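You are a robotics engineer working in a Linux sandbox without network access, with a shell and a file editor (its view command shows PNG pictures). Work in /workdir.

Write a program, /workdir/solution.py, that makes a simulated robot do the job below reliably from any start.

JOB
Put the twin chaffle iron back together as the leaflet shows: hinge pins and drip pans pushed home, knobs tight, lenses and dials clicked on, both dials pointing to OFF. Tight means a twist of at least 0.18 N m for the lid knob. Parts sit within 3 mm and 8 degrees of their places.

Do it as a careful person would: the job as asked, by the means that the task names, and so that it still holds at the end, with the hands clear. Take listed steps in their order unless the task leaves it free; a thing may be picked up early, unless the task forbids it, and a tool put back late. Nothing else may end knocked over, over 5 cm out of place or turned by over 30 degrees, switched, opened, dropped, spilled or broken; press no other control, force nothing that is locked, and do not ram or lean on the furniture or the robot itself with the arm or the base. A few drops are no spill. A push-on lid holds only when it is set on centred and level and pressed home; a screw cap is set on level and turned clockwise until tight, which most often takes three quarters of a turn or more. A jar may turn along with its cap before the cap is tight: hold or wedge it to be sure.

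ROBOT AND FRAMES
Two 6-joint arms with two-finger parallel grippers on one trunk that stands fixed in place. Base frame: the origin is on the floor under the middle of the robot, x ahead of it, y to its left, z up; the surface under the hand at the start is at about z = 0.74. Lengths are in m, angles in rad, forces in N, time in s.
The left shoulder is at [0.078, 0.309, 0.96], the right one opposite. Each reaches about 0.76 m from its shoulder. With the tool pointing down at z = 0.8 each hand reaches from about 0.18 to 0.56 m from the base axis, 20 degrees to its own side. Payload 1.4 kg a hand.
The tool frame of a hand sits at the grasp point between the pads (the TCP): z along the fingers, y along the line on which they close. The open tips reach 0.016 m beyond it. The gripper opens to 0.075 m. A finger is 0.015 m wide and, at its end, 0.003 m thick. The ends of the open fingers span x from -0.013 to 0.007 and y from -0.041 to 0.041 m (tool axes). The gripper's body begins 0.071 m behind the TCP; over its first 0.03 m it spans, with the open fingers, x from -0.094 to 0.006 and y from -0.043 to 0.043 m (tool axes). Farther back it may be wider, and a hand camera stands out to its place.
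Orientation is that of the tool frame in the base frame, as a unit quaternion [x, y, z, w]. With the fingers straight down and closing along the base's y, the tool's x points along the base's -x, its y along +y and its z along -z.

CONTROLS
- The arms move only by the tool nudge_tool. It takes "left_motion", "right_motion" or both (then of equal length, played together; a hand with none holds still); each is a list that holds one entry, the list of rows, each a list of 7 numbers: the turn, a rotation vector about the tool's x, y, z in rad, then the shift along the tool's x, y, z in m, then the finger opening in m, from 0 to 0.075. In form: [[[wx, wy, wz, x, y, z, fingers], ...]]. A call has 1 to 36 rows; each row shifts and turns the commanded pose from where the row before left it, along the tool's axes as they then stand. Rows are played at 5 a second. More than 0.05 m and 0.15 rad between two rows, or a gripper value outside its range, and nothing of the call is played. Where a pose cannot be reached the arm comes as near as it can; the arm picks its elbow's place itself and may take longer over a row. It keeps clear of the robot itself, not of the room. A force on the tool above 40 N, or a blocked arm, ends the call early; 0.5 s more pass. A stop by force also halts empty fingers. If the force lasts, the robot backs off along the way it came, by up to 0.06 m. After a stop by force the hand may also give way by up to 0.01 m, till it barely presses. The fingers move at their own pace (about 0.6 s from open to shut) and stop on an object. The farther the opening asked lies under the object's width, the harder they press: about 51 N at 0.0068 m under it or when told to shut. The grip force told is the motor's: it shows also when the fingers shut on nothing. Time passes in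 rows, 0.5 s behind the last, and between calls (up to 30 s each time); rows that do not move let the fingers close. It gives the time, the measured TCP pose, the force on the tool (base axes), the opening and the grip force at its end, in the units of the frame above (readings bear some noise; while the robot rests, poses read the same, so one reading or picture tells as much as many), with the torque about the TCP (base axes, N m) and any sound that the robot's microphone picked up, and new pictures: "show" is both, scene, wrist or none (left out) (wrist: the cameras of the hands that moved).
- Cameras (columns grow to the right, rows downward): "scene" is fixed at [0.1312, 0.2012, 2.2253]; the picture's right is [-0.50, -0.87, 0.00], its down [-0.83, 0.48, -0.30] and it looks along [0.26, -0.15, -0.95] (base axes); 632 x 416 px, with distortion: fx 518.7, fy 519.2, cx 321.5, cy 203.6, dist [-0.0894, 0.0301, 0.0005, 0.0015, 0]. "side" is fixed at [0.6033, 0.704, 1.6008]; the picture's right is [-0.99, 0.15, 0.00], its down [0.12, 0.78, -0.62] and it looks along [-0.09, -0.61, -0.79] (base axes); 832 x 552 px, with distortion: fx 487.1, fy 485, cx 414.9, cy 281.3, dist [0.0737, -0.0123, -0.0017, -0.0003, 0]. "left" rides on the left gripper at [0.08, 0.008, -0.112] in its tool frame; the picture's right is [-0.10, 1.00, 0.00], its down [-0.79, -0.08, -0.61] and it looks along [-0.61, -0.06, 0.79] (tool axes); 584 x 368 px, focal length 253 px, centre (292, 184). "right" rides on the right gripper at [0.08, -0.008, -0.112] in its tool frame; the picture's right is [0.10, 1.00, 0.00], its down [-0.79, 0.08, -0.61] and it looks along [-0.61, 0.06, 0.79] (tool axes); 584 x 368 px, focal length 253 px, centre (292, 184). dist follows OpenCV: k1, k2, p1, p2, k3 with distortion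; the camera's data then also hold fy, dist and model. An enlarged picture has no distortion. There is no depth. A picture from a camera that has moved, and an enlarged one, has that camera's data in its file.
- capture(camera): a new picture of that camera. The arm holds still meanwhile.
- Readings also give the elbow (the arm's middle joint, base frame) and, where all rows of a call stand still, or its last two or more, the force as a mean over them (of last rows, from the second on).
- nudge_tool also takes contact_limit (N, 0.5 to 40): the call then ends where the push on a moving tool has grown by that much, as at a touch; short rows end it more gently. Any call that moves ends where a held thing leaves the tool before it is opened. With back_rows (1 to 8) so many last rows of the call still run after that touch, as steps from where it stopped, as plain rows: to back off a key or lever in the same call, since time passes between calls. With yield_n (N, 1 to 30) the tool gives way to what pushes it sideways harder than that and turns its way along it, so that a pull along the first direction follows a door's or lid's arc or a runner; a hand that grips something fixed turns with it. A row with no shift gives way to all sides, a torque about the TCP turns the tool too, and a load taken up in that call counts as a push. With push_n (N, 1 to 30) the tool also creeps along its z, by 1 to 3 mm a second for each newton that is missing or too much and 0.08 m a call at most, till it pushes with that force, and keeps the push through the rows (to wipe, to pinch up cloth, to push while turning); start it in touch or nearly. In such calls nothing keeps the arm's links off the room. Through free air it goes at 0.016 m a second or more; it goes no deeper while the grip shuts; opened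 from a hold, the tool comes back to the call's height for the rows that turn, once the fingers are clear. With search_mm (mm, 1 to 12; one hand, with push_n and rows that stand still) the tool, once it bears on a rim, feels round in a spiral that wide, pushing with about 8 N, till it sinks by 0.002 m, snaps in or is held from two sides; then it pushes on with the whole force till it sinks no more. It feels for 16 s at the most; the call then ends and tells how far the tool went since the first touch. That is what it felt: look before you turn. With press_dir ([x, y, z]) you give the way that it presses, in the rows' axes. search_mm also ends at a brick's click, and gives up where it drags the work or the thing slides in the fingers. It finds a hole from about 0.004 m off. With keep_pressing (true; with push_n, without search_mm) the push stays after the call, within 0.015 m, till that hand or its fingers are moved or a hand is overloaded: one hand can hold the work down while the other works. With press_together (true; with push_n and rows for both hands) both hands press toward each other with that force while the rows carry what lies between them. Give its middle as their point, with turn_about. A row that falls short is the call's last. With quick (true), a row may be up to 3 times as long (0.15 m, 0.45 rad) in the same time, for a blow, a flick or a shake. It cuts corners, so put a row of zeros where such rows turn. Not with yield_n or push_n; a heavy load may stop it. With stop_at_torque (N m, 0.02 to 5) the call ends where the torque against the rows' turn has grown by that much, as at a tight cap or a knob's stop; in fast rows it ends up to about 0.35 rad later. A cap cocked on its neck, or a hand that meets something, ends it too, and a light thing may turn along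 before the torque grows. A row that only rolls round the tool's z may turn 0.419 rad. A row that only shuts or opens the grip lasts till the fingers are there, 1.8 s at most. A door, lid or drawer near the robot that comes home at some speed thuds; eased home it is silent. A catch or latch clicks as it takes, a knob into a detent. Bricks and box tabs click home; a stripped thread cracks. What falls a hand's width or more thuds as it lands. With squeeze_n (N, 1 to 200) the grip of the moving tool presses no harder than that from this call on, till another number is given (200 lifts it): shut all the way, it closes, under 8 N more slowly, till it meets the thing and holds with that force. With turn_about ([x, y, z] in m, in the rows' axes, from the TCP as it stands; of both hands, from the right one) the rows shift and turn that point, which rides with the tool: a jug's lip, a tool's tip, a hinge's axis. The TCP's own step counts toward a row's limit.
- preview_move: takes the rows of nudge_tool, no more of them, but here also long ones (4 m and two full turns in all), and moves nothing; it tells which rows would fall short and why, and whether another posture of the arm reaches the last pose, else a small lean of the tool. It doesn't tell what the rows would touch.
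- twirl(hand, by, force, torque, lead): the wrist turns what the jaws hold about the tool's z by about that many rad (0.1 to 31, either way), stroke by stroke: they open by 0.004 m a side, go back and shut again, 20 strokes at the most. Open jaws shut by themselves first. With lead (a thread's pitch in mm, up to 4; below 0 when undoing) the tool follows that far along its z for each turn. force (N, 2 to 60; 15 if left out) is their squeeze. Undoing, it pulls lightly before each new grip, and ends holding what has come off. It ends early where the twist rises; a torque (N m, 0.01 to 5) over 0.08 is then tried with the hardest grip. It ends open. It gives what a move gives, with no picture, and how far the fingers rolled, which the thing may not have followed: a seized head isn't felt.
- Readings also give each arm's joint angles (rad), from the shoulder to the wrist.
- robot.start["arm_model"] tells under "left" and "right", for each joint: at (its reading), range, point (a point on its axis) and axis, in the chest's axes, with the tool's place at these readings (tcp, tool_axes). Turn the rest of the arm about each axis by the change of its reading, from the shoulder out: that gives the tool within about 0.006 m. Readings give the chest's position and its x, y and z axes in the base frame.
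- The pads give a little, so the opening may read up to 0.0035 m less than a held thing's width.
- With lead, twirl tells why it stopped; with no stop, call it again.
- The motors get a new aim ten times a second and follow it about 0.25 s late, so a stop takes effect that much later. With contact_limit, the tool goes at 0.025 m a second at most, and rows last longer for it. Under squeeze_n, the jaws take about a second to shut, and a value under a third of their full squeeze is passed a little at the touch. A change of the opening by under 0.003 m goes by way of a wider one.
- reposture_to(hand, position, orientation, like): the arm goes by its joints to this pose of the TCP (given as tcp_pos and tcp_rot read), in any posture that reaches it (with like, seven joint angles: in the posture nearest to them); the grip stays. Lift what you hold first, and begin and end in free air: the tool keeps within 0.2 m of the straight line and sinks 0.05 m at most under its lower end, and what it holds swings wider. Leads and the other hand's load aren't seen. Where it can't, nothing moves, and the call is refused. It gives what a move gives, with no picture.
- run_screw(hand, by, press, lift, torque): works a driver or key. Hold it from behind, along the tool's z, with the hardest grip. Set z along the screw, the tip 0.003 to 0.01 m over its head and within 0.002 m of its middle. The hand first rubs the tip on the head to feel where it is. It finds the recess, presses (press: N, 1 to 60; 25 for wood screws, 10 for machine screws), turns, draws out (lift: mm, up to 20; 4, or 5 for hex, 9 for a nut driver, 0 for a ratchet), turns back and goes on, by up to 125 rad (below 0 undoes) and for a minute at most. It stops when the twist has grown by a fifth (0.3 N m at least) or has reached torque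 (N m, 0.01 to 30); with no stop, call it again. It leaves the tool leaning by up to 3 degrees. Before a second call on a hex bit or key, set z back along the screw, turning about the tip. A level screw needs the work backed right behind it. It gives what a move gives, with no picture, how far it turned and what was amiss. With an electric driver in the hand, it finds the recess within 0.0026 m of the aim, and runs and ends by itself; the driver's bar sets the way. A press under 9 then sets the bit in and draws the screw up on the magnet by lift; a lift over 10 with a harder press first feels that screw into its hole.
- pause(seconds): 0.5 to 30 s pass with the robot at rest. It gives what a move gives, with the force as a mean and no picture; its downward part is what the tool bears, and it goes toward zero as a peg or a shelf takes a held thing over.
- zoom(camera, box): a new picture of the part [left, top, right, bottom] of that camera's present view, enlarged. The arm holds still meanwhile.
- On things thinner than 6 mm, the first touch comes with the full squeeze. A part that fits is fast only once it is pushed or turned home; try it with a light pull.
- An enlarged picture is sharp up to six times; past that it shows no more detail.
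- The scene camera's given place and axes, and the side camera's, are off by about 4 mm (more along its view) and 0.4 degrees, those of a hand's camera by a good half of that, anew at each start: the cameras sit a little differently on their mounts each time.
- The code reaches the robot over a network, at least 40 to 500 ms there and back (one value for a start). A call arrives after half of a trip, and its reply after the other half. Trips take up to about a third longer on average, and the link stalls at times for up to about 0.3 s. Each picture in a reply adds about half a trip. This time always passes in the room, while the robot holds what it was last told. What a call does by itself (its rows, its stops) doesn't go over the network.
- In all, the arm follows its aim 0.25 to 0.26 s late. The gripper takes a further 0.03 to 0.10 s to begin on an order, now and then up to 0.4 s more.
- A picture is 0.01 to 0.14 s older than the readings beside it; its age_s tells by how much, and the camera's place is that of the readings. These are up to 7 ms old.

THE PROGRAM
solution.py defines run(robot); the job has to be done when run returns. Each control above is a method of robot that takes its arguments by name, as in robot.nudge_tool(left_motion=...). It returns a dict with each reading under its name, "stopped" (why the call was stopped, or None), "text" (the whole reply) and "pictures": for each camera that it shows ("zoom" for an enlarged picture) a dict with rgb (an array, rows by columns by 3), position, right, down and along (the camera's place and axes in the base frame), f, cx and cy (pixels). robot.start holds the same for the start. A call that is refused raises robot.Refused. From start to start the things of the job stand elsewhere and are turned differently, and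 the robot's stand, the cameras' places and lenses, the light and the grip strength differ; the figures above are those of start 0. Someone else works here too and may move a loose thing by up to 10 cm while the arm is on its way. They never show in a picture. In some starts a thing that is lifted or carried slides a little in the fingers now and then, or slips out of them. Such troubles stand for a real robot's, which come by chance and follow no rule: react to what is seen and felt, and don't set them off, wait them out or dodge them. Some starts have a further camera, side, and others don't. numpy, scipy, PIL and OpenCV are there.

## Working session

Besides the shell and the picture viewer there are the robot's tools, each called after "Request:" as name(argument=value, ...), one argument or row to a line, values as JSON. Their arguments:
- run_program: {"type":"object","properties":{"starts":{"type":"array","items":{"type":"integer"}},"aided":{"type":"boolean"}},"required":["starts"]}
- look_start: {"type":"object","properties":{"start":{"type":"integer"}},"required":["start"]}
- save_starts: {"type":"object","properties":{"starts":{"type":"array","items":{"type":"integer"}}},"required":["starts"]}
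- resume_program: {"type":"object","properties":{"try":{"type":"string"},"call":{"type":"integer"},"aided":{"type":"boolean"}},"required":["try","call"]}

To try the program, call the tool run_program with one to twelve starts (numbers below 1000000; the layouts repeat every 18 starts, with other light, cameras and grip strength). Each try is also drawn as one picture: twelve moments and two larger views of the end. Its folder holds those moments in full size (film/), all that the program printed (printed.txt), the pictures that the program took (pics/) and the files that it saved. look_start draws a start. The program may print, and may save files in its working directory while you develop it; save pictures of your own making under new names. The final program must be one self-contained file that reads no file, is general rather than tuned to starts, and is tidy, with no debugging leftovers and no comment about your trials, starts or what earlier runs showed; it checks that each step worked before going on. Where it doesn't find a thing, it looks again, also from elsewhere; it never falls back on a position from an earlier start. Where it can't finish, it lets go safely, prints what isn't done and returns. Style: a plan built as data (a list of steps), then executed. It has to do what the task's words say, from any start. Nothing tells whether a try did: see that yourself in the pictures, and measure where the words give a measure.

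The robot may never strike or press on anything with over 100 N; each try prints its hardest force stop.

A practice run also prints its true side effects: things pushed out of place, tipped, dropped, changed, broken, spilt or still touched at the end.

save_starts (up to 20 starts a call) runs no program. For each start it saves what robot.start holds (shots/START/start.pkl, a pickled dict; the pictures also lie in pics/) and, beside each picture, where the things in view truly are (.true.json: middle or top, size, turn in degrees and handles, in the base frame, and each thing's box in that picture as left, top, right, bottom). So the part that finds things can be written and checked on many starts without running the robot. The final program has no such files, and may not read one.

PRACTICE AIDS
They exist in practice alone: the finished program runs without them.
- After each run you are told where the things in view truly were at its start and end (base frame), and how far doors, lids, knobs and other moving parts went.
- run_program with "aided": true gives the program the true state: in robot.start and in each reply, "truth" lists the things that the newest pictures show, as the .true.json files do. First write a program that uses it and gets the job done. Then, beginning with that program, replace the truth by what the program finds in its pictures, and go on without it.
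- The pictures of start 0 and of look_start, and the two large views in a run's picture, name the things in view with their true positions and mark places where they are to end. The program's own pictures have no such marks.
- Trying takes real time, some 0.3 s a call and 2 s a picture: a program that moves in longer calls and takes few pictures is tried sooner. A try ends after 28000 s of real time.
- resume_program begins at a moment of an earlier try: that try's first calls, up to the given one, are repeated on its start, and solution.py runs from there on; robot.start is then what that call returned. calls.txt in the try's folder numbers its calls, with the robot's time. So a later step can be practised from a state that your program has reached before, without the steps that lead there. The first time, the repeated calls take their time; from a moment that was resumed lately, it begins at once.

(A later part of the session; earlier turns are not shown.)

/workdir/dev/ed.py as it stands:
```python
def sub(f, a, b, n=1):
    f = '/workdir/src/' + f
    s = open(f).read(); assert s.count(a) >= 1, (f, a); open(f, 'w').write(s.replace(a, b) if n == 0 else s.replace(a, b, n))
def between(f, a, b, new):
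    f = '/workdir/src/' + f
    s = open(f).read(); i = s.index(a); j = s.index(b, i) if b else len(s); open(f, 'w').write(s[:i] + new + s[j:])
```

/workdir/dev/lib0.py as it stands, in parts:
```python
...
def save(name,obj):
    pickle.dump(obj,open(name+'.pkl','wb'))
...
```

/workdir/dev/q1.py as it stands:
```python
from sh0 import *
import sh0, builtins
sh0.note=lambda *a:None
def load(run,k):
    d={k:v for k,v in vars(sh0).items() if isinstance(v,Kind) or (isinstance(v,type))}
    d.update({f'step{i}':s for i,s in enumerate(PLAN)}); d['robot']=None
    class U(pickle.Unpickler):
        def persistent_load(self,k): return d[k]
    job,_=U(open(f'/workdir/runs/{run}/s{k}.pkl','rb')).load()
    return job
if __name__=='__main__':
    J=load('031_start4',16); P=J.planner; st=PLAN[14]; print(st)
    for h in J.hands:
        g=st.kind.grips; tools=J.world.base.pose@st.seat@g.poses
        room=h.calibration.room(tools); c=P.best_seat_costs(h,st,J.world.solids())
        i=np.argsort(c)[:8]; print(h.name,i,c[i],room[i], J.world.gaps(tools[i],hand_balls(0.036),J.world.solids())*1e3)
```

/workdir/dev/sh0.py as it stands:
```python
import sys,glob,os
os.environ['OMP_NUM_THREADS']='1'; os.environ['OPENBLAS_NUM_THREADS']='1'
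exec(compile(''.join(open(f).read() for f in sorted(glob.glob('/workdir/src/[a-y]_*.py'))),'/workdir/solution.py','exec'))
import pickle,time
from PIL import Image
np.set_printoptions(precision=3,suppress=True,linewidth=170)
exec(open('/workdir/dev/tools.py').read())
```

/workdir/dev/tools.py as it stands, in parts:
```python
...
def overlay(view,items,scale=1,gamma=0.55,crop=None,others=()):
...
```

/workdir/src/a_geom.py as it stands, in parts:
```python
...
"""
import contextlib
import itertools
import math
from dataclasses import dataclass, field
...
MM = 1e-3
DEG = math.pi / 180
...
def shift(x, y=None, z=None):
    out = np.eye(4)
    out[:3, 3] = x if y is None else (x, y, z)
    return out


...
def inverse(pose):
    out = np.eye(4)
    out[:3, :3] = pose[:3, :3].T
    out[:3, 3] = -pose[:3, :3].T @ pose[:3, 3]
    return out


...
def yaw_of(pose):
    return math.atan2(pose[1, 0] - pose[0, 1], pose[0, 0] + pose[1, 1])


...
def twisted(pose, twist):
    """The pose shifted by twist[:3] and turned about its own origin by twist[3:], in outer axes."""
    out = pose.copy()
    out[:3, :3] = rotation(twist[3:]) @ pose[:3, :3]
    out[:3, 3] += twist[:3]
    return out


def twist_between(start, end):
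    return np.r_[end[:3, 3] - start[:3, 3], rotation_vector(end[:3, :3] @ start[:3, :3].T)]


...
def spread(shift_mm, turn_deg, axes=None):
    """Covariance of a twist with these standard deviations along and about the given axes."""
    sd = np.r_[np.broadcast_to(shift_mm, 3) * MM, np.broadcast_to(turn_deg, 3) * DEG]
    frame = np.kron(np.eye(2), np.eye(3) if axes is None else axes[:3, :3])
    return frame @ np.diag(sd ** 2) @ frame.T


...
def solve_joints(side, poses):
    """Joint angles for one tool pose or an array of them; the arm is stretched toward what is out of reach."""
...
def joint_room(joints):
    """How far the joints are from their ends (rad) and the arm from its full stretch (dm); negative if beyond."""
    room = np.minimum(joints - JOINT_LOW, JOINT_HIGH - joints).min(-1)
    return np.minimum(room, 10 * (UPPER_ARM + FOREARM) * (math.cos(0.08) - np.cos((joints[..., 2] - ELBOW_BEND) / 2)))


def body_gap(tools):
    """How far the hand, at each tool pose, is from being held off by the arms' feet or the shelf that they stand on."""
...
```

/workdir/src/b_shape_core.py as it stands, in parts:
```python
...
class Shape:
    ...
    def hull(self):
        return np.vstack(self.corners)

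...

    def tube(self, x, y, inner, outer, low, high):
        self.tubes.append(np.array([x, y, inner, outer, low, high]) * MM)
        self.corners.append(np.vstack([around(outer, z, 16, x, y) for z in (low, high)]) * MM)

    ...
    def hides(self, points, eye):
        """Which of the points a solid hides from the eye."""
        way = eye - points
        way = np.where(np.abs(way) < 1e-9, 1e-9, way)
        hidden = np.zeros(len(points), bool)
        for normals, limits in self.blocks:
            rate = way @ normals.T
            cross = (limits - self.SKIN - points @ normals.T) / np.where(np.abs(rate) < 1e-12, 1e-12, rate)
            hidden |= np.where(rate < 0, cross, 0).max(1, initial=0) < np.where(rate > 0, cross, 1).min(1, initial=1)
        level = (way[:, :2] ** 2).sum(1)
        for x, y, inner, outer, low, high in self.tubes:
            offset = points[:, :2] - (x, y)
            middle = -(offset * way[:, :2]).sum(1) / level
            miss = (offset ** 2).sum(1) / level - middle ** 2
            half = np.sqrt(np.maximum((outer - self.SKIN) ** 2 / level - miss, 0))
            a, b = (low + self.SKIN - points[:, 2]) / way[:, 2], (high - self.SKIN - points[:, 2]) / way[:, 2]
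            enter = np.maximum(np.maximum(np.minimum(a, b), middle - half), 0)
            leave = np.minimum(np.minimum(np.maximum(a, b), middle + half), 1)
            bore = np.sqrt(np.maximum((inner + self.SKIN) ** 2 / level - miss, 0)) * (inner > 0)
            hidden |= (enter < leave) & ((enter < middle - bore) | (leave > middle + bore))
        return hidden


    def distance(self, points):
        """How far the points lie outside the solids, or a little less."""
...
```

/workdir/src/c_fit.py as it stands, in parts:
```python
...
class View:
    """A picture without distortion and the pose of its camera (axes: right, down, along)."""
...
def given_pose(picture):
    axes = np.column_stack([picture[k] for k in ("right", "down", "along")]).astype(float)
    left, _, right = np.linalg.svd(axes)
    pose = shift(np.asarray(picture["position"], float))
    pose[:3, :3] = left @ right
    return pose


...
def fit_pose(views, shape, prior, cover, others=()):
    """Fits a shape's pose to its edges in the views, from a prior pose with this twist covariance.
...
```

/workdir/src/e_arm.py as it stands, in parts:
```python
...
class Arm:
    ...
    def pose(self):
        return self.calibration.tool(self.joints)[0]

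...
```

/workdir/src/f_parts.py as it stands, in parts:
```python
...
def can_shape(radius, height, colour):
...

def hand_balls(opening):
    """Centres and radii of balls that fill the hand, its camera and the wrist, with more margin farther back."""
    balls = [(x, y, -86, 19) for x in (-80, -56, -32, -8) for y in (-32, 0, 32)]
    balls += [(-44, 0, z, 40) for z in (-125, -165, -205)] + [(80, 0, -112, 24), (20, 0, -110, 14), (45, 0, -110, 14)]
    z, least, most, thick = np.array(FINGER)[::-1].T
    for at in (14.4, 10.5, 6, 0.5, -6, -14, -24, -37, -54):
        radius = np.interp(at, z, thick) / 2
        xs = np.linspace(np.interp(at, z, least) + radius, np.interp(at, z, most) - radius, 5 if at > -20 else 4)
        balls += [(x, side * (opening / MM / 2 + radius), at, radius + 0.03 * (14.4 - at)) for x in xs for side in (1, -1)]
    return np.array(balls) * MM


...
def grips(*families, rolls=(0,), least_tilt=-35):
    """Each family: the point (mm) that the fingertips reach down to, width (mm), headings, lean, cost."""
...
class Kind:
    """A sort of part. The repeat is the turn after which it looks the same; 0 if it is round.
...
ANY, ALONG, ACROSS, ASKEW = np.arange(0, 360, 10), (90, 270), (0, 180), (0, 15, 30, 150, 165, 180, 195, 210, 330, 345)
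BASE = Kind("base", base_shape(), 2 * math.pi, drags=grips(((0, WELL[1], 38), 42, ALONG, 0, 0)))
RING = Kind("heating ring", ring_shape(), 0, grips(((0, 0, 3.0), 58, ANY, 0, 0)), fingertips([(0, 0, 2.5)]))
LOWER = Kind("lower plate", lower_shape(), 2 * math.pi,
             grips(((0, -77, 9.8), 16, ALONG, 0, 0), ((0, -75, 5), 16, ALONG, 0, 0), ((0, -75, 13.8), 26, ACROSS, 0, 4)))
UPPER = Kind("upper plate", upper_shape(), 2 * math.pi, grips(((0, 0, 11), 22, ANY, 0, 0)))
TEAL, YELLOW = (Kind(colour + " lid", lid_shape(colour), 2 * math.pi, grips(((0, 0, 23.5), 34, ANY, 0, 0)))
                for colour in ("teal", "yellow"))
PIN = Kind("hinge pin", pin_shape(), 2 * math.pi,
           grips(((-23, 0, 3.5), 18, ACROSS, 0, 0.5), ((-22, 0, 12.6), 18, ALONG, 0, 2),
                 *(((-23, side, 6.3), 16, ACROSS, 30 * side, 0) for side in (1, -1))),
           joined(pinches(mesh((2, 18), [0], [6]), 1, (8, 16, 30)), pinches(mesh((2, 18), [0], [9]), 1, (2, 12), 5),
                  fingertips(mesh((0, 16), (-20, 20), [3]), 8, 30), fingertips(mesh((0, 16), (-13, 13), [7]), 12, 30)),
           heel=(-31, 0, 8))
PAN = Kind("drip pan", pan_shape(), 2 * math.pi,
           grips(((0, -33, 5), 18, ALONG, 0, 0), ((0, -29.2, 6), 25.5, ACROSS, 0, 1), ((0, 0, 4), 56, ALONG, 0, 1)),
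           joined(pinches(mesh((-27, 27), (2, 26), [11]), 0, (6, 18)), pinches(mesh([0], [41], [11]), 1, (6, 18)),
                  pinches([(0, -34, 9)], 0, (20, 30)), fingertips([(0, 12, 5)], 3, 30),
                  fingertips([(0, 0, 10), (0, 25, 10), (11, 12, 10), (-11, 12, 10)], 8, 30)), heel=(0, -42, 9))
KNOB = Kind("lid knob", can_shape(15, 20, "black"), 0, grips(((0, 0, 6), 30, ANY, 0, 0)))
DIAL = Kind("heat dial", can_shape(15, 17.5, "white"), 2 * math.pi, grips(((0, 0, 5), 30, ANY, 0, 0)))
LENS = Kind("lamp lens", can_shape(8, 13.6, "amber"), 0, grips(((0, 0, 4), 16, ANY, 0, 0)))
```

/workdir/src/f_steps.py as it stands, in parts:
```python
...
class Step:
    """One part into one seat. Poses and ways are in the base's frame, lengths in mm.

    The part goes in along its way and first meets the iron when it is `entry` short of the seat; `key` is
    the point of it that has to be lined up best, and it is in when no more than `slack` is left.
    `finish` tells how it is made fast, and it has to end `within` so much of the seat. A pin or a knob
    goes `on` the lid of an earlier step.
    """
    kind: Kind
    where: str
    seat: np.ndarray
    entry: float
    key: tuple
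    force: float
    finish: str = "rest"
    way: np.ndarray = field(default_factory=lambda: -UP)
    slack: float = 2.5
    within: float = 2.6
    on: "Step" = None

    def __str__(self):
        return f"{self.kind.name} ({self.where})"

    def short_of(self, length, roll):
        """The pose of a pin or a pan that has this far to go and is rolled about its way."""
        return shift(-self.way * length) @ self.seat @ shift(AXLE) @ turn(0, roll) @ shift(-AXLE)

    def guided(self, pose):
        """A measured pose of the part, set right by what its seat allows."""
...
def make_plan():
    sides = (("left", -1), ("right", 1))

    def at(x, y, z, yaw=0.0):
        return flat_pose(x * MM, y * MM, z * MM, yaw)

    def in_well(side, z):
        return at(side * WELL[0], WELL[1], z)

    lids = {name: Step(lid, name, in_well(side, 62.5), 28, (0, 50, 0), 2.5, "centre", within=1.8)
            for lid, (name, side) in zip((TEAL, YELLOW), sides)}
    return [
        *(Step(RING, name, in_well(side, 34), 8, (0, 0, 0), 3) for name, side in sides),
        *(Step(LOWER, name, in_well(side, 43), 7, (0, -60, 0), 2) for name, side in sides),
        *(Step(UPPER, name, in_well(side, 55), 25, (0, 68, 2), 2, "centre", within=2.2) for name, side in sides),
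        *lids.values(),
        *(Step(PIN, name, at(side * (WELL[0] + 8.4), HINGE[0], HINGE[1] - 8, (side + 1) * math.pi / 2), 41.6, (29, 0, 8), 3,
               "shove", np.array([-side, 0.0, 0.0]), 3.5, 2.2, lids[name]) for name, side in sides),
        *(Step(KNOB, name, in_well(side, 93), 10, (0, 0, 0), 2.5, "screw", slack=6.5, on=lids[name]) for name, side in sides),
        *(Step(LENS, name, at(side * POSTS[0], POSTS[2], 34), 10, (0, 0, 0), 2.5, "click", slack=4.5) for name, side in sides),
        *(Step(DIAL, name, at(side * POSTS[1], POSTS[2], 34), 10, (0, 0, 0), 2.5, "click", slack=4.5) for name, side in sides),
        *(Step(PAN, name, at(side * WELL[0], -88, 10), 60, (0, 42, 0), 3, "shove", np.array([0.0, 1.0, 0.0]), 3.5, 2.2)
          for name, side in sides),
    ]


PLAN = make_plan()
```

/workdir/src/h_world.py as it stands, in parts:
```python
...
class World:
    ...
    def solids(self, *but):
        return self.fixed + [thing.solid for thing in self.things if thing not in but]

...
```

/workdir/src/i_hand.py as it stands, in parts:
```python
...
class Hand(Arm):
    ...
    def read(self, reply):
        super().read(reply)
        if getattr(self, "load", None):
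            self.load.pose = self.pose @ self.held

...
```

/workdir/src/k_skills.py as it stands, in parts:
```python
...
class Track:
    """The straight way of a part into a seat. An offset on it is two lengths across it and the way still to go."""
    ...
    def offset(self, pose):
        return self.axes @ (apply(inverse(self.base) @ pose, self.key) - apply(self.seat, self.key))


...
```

View /tmp/a.png

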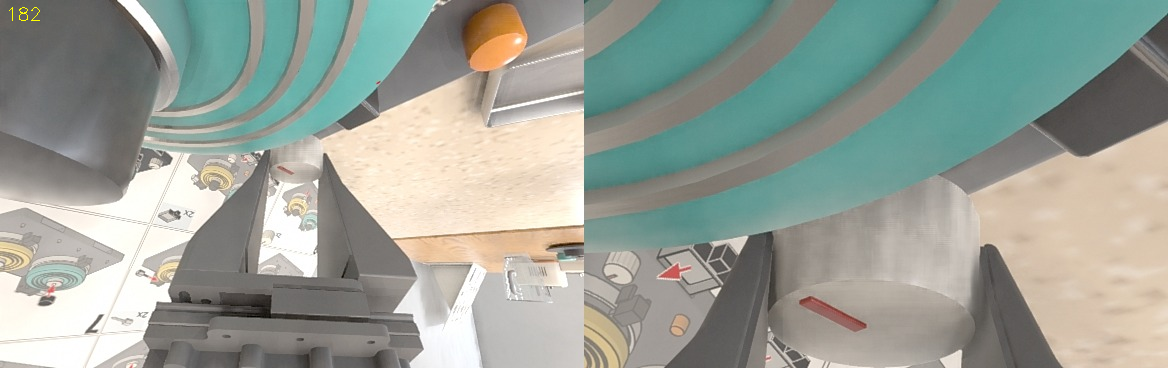

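```bash
cd /workdir; sed -n 125,220p src/a_geom.py; sed -n 686,696p runs/031_start8/calls.txt | tr '\n' ';'; ls runs/031_start8/pics | grep -E "^(68[0-9]|69[0-9])_.*json" | while read f; do python3 -c "
import json,sys; d=json.load(open('runs/031_start8/pics/$f')); print('$f',d['position'],d['along'])"; done
```

```text
    out[:3] = lever(offset)
    return out


def spread(shift_mm, turn_deg, axes=None):
    """Covariance of a twist with these standard deviations along and about the given axes."""
    sd = np.r_[np.broadcast_to(shift_mm, 3) * MM, np.broadcast_to(turn_deg, 3) * DEG]
    frame = np.kron(np.eye(2), np.eye(3) if axes is None else axes[:3, :3])
    return frame @ np.diag(sd ** 2) @ frame.T


def carried(cover, origin, point):
    """The covariance of a twist about one origin, as one about another point."""
    carry = carry_twist(point - origin)
    return carry @ cover @ carry.T


def line(start, end, steps):
    twist = twist_between(start, end)
    return [twisted(start, twist * (i + 1) / steps) for i in range(steps)]


# ---------------------------------------------------------------- arm kinematics

JOINT_LOW = np.array([-2.583, -1.535, 0.035, -1.535, 0.035, -2.059])
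JOINT_HIGH = np.array([3.019, 2.059, 3.054, 1.535, 3.106, 2.059])
UPPER_ARM, FOREARM, ELBOW_BEND = 0.264, math.hypot(0.245, 0.06), math.atan2(0.06, 0.245)
WRIST_LINK, TOOL_OFFSET = 0.074, np.array([0.044, 0.0, 0.1663])
LINK_OFFSETS = [shift(0.02, 0, 0), shift(0, 0, UPPER_ARM), shift(-0.06, 0, 0.245), shift(0, 0, WRIST_LINK),
                np.eye(4), shift(TOOL_OFFSET)]
JOINT_AXES = (2, 1, 1, 1, 0, 2)
POINTING_DOWN = np.diag([-1.0, 1.0, -1.0, 1.0])


def shoulder(side):
    """Side is 1 for the left arm and -1 for the right."""
    return np.array([0.06, 0.3 * side, 0.96])


def chain(side, joints):
    """Tool pose, joint positions and joint axes, for one row of joint angles or an array of them."""
    signs = np.array([-side, 1, 1, 1, -side, -side])
    angles, pose = signs * (joints - (0, 0, 0, 0, math.pi / 2, 0)), shift(shoulder(side))
    points, axes = np.zeros((2,) + angles.shape + (3,))
    for i, axis in enumerate(JOINT_AXES):
        points[..., i, :], axes[..., i, :] = pose[..., :3, 3], signs[i] * pose[..., :3, axis]
        pose = pose @ turn(axis, angles[..., i]) @ LINK_OFFSETS[i]
    return pose, points, axes


def jacobian(points, axes, at):
    return np.vstack([np.cross(axes, at - points).T, axes.T])


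def solve_joints(side, poses):
    """Joint angles for one tool pose or an array of them; the arm is stretched toward what is out of reach."""
    turns = poses[..., :3, :3]
    wrist = poses[..., :3, 3] - turns @ TOOL_OFFSET - shoulder(side)
    swing = np.arctan2(wrist[..., 1], wrist[..., 0])
    local = turn(2, -swing)[..., :3, :3] @ turns
    pitch = np.arctan2(local[..., 0, 2], local[..., 2, 2]) % (2 * math.pi)
    lean = -np.arcsin(np.clip(local[..., 1, 2], -1, 1))
    roll = np.arctan2(local[..., 1, 0], local[..., 1, 1])
    out = np.hypot(wrist[..., 0], wrist[..., 1]) - 0.02 - WRIST_LINK * np.sin(pitch)
    up = wrist[..., 2] - WRIST_LINK * np.cos(pitch)
    cosine = (out ** 2 + up ** 2 - UPPER_ARM ** 2 - FOREARM ** 2) / (2 * UPPER_ARM * FOREARM)
    elbow = np.arccos(np.clip(cosine, -1, math.cos(0.16)))
    lift = np.arctan2(out, up) - np.arctan2(FOREARM * np.sin(elbow), UPPER_ARM + FOREARM * np.cos(elbow))
    return np.stack([-side * swing, lift, elbow + ELBOW_BEND, pitch - lift - elbow - ELBOW_BEND,
                     math.pi / 2 - side * lean, -side * roll], -1)


def joint_room(joints):
    """How far the joints are from their ends (rad) and the arm from its full stretch (dm); negative if beyond."""
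    room = np.minimum(joints - JOINT_LOW, JOINT_HIGH - joints).min(-1)
    return np.minimum(room, 10 * (UPPER_ARM + FOREARM) * (math.cos(0.08) - np.cos((joints[..., 2] - ELBOW_BEND) / 2)))


def body_gap(tools):
    """How far the hand, at each tool pose, is from being held off by the arms' feet or the shelf that they stand on."""
    balls = [(x, side * y, z, radius) for side in (1, -1)
             for x, y, z, radius in ((-77, 48, -58, 18), (-4, 48, -58, 18), (82, 8, -125, 17), (-7, 39, 12, 2), (-25, 30, -24, 34))]
    balls = np.array(balls + [(-44, 0, -125, 45), (-44, 0, -185, 45)]) * MM
    x, y, z = np.moveaxis(apply(tools, balls[:, :3]), -1, 0)
    shelf = np.linalg.norm(np.maximum([x - 0.16, np.abs(y) - 0.432, z - 0.862], 0), axis=0)
    foot = np.maximum(np.hypot(x - 0.06, np.abs(y) - 0.3) - 0.055, z - 1.012)
    return (np.minimum(shelf, foot) - balls[:, 3]).min(-1)


def hand_turn(heading, tilt):
    """Fingers down with the camera at the back, leaning by tilt toward the heading."""
    return turn(2, heading) @ turn(1, -np.asarray(tilt, float)) @ POINTING_DOWN

686 1488.2 s capture;687 1488.7 s zoom;688 1490.8 s nudge_tool;689 1499.1 s nudge_tool;690 1500.7 s nudge_tool;691 1501.1 s capture;692 1501.9 s zoom;693 1505.8 s nudge_tool;694 1506.0 s capture;695 1506.7 s zoom;696 1507.9 s nudge_tool;680_right.json [0.2711, -0.0883, 0.9292] [0.1755, 0.5999, -0.7806]
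681_zoom.json [0.2711, -0.0882, 0.9292] [0.1755, 0.6, -0.7805]
683_right.json [0.2692, -0.0893, 0.8924] [0.1765, 0.6034, -0.7777]
684_zoom.json [0.2692, -0.0893, 0.8924] [0.1764, 0.6033, -0.7777]
688_right.json [0.2712, -0.0874, 0.8711] [0.1768, 0.6004, -0.7799]
689_zoom.json [0.2712, -0.0874, 0.8711] [0.1768, 0.6004, -0.7799]
692_right.json [0.5364, -0.1549, 0.959] [-0.3347, 0.5205, -0.7856]
693_zoom.json [0.5365, -0.1549, 0.959] [-0.3346, 0.5206, -0.7855]
695_right.json [0.5374, -0.1558, 0.9181] [-0.3439, 0.5335, -0.7727]
696_zoom.json [0.5374, -0.1558, 0.918] [-0.344, 0.5335, -0.7727]
```

```bash
cd /workdir; python3 - <<'E'
from PIL import Image
import glob,json
fs=['692_right','695_right','696_zoom']
im=Image.new('RGB',(584*3,368))
for i,f in enumerate(fs): im.paste(Image.open(f'runs/031_start8/pics/{f}.png').convert('RGB'),(584*i,0))
im.save('/tmp/a.png')
print(open('runs/031_start8/pics/695_right.json').read()[:600])
E
```

```text
{"position": [0.5374, -0.1558, 0.9181], "right": [-0.8176, -0.5748, -0.0329], "down": [-0.4617, 0.6205, 0.6339], "along": [-0.3439, 0.5335, -0.7727], "f": 253.0, "cx": 292.0, "cy": 184.0, "age_s": 0.038}
```

View /tmp/a.png

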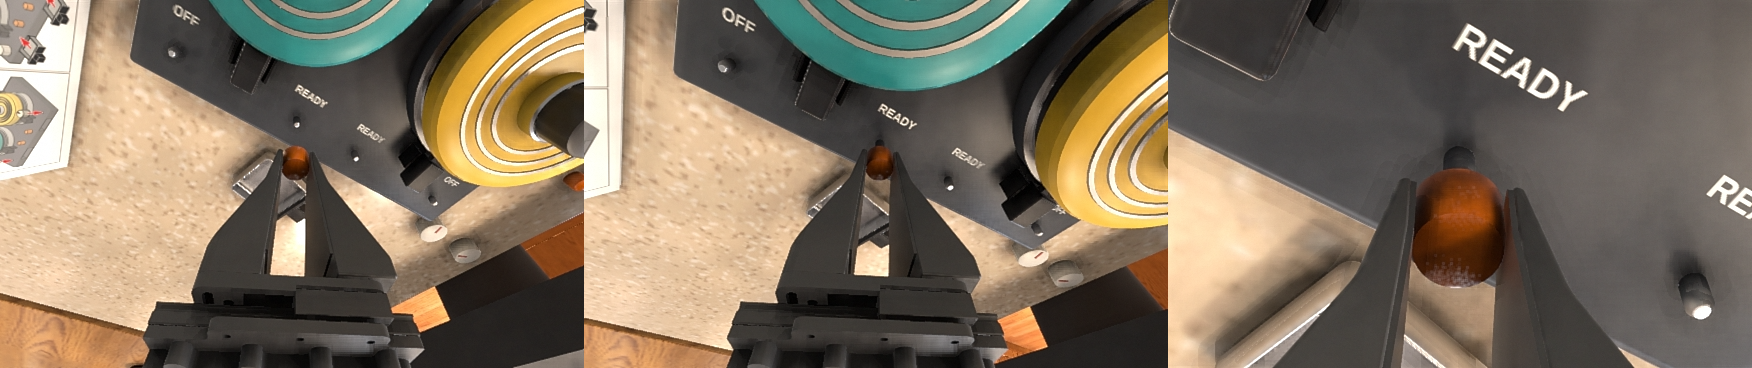

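```bash
cd /workdir; grep -c . runs/031_start10/calls.txt; ls runs/031_start10/pics | sort -n | tail -2; python3 - <<'E'
import glob,json,re
from PIL import Image
calls=[l.split() for l in open('/workdir/runs/031_start10/calls.txt')]
pc=[int(c[0]) for c in calls if c[3] in('capture','zoom')]
fs=sorted([f for f in glob.glob('/workdir/runs/031_start10/pics/*.png') if '/000_' not in f],key=lambda f:int(f.split('/')[-1].split('_')[0]))
print(len(pc),len(fs))
m=dict(zip(pc,fs)); sel=[m[c] for c in pc if 895<=c<=925][:6]; print(sel)
im=Image.new('RGB',(584*3,368*2))
for i,f in enumerate(sel): im.paste(Image.open(f).convert('RGB'),(584*(i//2),368*(i%2)))
im.save('/tmp/a.png')
E
```

```text
1219
1283_scene.json
1283_scene.png
480 480
['/workdir/runs/031_start10/pics/954_right.png', '/workdir/runs/031_start10/pics/955_zoom.png', '/workdir/runs/031_start10/pics/959_right.png', '/workdir/runs/031_start10/pics/960_zoom.png', '/workdir/runs/031_start10/pics/982_right.png', '/workdir/runs/031_start10/pics/983_zoom.png']
```

View /tmp/a.png

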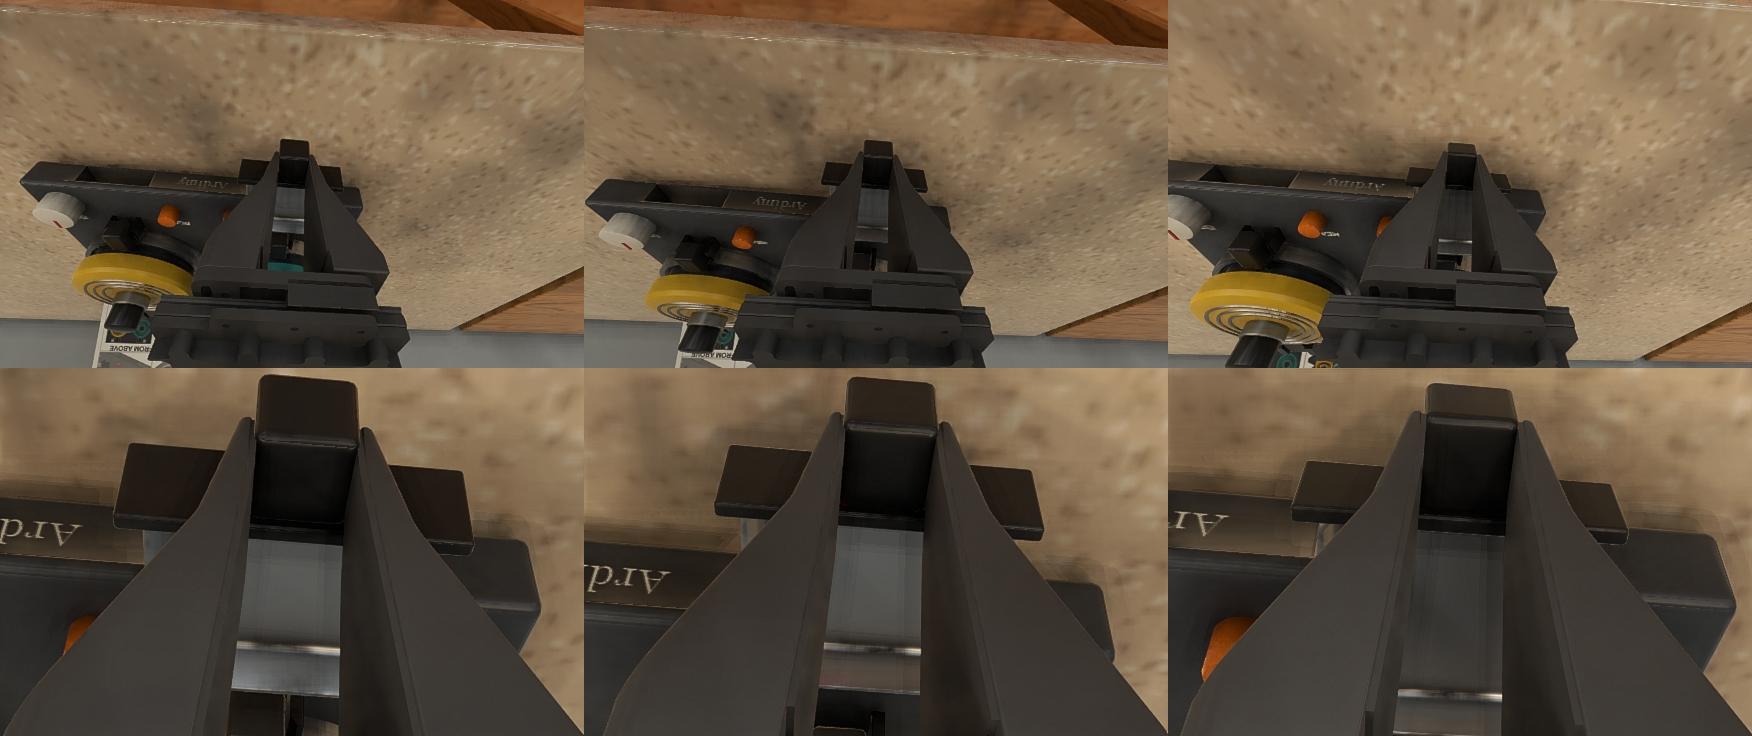

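```bash
cd /workdir/dev; cat tools.py | head -40; cat > q3.py <<'E'
from q1 import *
import json
J=load('031_start10',18); W=J.world; h=J.hands[1]; st=PLAN[16]; print(st, W.base.pose[:2,3], yaw_of(W.base.pose)/DEG)
def pic(n):
    d=json.load(open(f'/workdir/runs/031_start10/pics/{n}.json')); d['rgb']=np.array(Image.open(f'/workdir/runs/031_start10/pics/{n}.png').convert('RGB')); return d
out=[]
for a,b in (('954_right','955_zoom'),('959_right','960_zoom'),('982_right','983_zoom')):
    p=pic(a); cam=given_pose(p)
    nominal=twisted(shift(0.08,-0.008,-0.112),np.zeros(6)); ax=np.column_stack([[0.10,1,0],[-0.79,0.08,-0.61],[-0.61,0.06,0.79]]); u,_,v=np.linalg.svd(ax); nominal[:3,:3]=u@v
    tool=cam@inverse(nominal); j=solve_joints(-1,tool); h.joints=j; h.width=0.016
    views=[View(p,h.pose@h.mount),View(pic(b),h.pose@h.mount)]
    print('joints',j,'room',joint_room(j),'bodygap',body_gap(tool),body_gap(h.pose))
    f=fit_pose(views,BASE.shape,W.base.pose,spread(6,2),[h.solid,*W.solids(W.base)])
    held=inverse(PAN.grips.poses[9])
    g=fit_pose(views,PAN.shape,h.pose@held,spread(2,3),[h.solid])
    tr=Track(st,st.short_of(0.006,0),f.pose)
    print(round(f.seen,2),round(g.seen,2),twist_between(W.base.pose,f.pose)*1e3,'off',tr.offset(g.pose)*1e3,'yaw',yaw_of(inverse(f.pose)@g.pose)/DEG, 'held',twist_between(held,inverse(h.pose)@g.pose)*1e3)
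    out.append(np.hstack([overlay(v,[(BASE.shape,f.pose),(PAN.shape,g.pose)],others=[h.solid]) for v in views]))
Image.fromarray(np.vstack(out)).save('/tmp/a.png')
E
python3 q3.py
```

```text
KINDS={'twin chaffle iron base':BASE,'heating ring':RING,'lower waffle plate':LOWER,'upper waffle plate':UPPER,'teal iron lid':TEAL,'yellow iron lid':YELLOW,'hinge pin':PIN,'drip pan':PAN,'lid knob':KNOB,'heat dial':DIAL,'lamp lens':LENS}
OFF={LOWER:18,UPPER:-10,TEAL:-13.5,YELLOW:-13.5}
def tpose(t):
    return flat_pose(t['centre'][0],t['centre'][1],t['centre'][2]-t['size'][2]/2 if abs(t['centre'][2]-t['size'][2]/2-0.74)>0.002 else 0.74,t['yaw']*DEG)@shift(0,OFF.get(KINDS[t['name']],0)*MM,0)
def overlay(view,items,scale=1,gamma=0.55,crop=None,others=()):
    im=(255*(view.rgb/255.)**gamma).astype(np.uint8)
    if scale!=1: im=cv2.resize(im,None,fx=scale,fy=scale,interpolation=cv2.INTER_CUBIC)
    allp=[]
    for sh,po in items:
        e=EdgeSet(view,sh,po,[i for i in items if i[1] is not po]+list(others))
        for p,a in zip(e.pixels,e.along):
            p=(p+0.5)*scale-0.5; allp.append(p)
            cv2.line(im,tuple(np.round((p-a*1.0)*16).astype(int)),tuple(np.round((p+a*1.0)*16).astype(int)),(255,0,0),1,cv2.LINE_AA,4)
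    if crop and allp:
        c=(np.min(allp,0)+np.max(allp,0))/2; h=crop//2
        x=int(np.clip(c[0]-h,0,max(0,im.shape[1]-crop))); y=int(np.clip(c[1]-h,0,max(0,im.shape[0]-crop))); im=im[y:y+crop,x:x+crop]
    return im
drip pan (left) [ 0.482 -0.064] -93.15917082590435
joints [0.906 0.602 1.678 0.718 1.713 0.964] room 0.8169444390759506 bodygap 0.05453477220104537 0.056546993878466484
0.39 0.68 [ -1.988   2.4     0.165 -56.242 -51.     20.012] off [-46.164  -0.633  46.751] yaw -0.1524670254538728 held [ -1.046   0.204   7.889 -10.779 -12.05    0.002]
joints [0.919 0.643 1.722 0.63  1.736 0.978] room 0.9052251094115153 bodygap 0.029930293086477974 0.032802264647797834
0.59 0.64 [ -2.65    3.528   0.934  32.279 -11.013  10.933] off [-19.272  -1.899  49.619] yaw 0.20938363287249825 held [  -2.809    0.026    3.781    0.737 -111.769    0.848]
joints [0.822 0.753 1.524 0.767 1.633 0.884] room 0.7680731254713595 bodygap 0.07130792874940076 0.07564464594991209
0.5 0.45 [-2.746  2.393 -1.246  3.96  -7.845  7.577] off [-15.928   0.27   22.734] yaw -1.4092143914912458 held [ -1.277  -1.317   1.495  44.684 -31.593  28.208]
```

View /tmp/a.png

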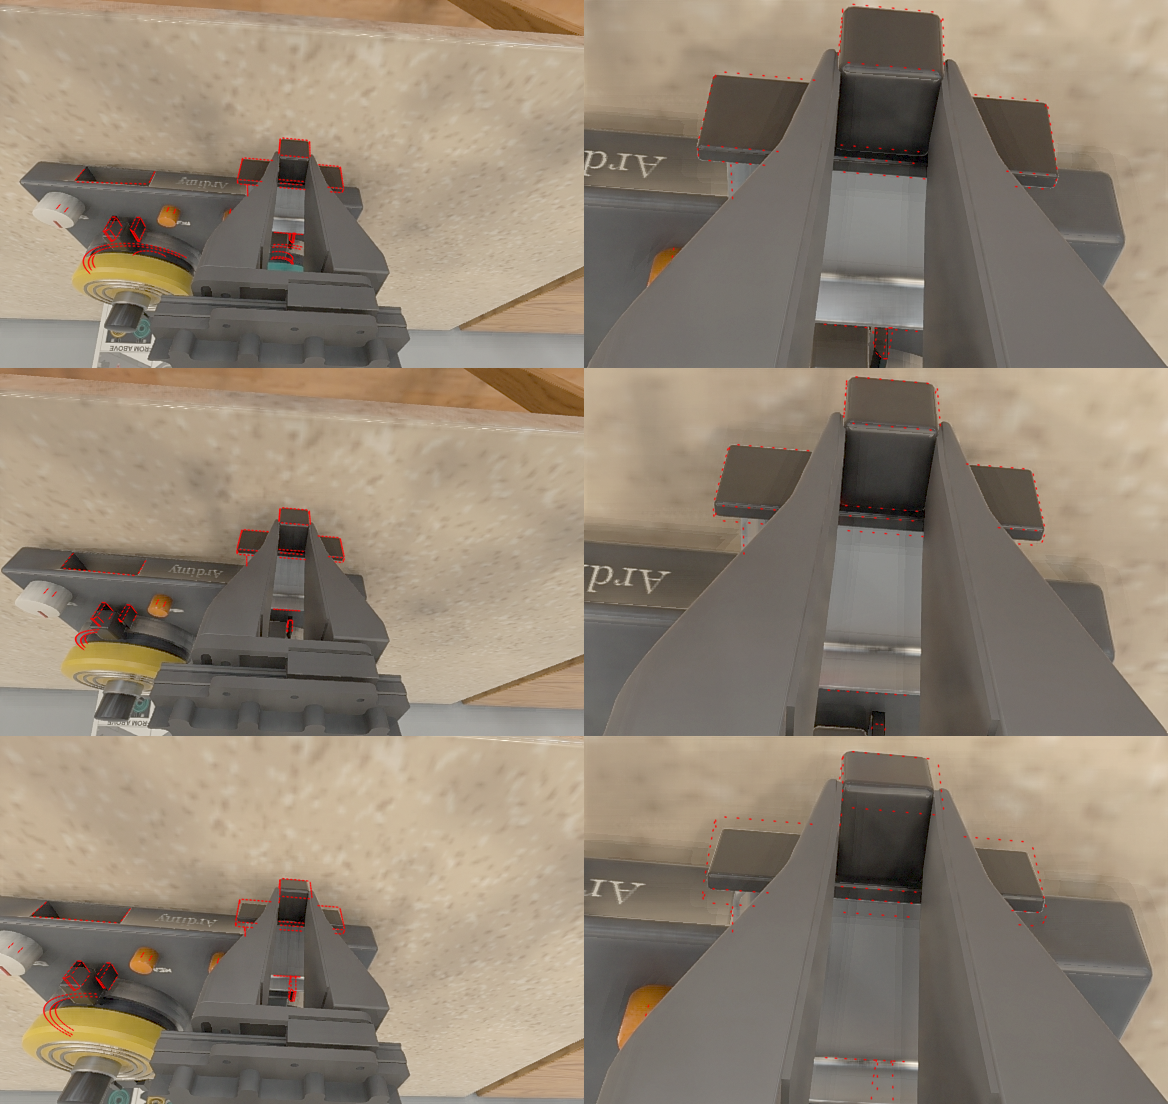

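```bash
cd /workdir; cp -r src /tmp/src_bak4; cat dev/ed.py; cat dev/m.sh; cd dev; cat > e40.py <<'E'
from ed import *
# ---- shapes
sub('a_geom.py','import contextlib\n','import contextlib\nimport functools\n')
sub('b_shape_core.py','''    def tube(self, x, y, inner''','''    @functools.cached_property
    def bulk(self):
        """Points spread evenly through the solids."""
        points = np.random.default_rng(0).uniform(self.hull.min(0), self.hull.max(0), (3000, 3))
        return points[self.distance(points) < 0][:150]

    def tube(self, x, y, inner''')
sub('b_shape_core.py','''        return hidden


    def distance''','''        return hidden

    def distance''')
sub('f_parts.py','''def hand_balls(opening):''','''LINE_OF_SIGHT = np.array([(80, 0, -112, 30), (56, 0, -78, 18), (36, 0, -50, 8)]) * MM


def hand_balls(opening):''')
sub('f_parts.py','''LENS = Kind("lamp lens", can_shape(8, 13.6, "amber"), 0, grips(((0, 0, 4), 16, ANY, 0, 0)))''',
'''LENS = Kind("lamp lens", can_shape(8, 13.6, "amber"), 0, grips(((0, 0, 4), 16, ANY, 0, 0)))
CANS = (KNOB, DIAL, LENS)''')
# ---- steps
sub('f_steps.py','''    goes `on` the lid of an earlier step.''','''    goes `on` the lid of an earlier step; a plate or a lid lies `over` the part of one.''')
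sub('f_steps.py','''    on: "Step" = None
''','''    on: "Step" = None
    over: "Step" = None
''')
between('f_steps.py','    lids = {name','        *(Step(PIN','''    rings = {name: Step(RING, name, in_well(side, 34), 8, (0, 0, 0), 3) for name, side in sides}
    lowers = {name: Step(LOWER, name, in_well(side, 43), 7, (0, -60, 0), 2, over=rings[name]) for name, side in sides}
    uppers = {name: Step(UPPER, name, in_well(side, 55), 25, (0, 68, 2), 2, "centre", within=2.2, over=lowers[name])
              for name, side in sides}
    lids = {name: Step(lid, name, in_well(side, 62.5), 28, (0, 50, 0), 2.5, "centre", within=1.8, over=uppers[name])
            for lid, (name, side) in zip((TEAL, YELLOW), sides)}
    return [
        *rings.values(), *lowers.values(), *uppers.values(), *lids.values(),
''')
E
grep -n "def between" -A8 ed.py
```

```text
def sub(f, a, b, n=1):
    f = '/workdir/src/' + f
    s = open(f).read(); assert s.count(a) >= 1, (f, a); open(f, 'w').write(s.replace(a, b) if n == 0 else s.replace(a, b, n))
def between(f, a, b, new):
    f = '/workdir/src/' + f
    s = open(f).read(); i = s.index(a); j = s.index(b, i) if b else len(s); open(f, 'w').write(s[:i] + new + s[j:])
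#!/bin/bash
cd /workdir; cat src/[a-y]_*.py > solution.py; for f in "$@"; do cat dev/$f >> solution.py; done
4:def between(f, a, b, new):
5-    f = '/workdir/src/' + f
6-    s = open(f).read(); i = s.index(a); j = s.index(b, i) if b else len(s); open(f, 'w').write(s[:i] + new + s[j:])
```

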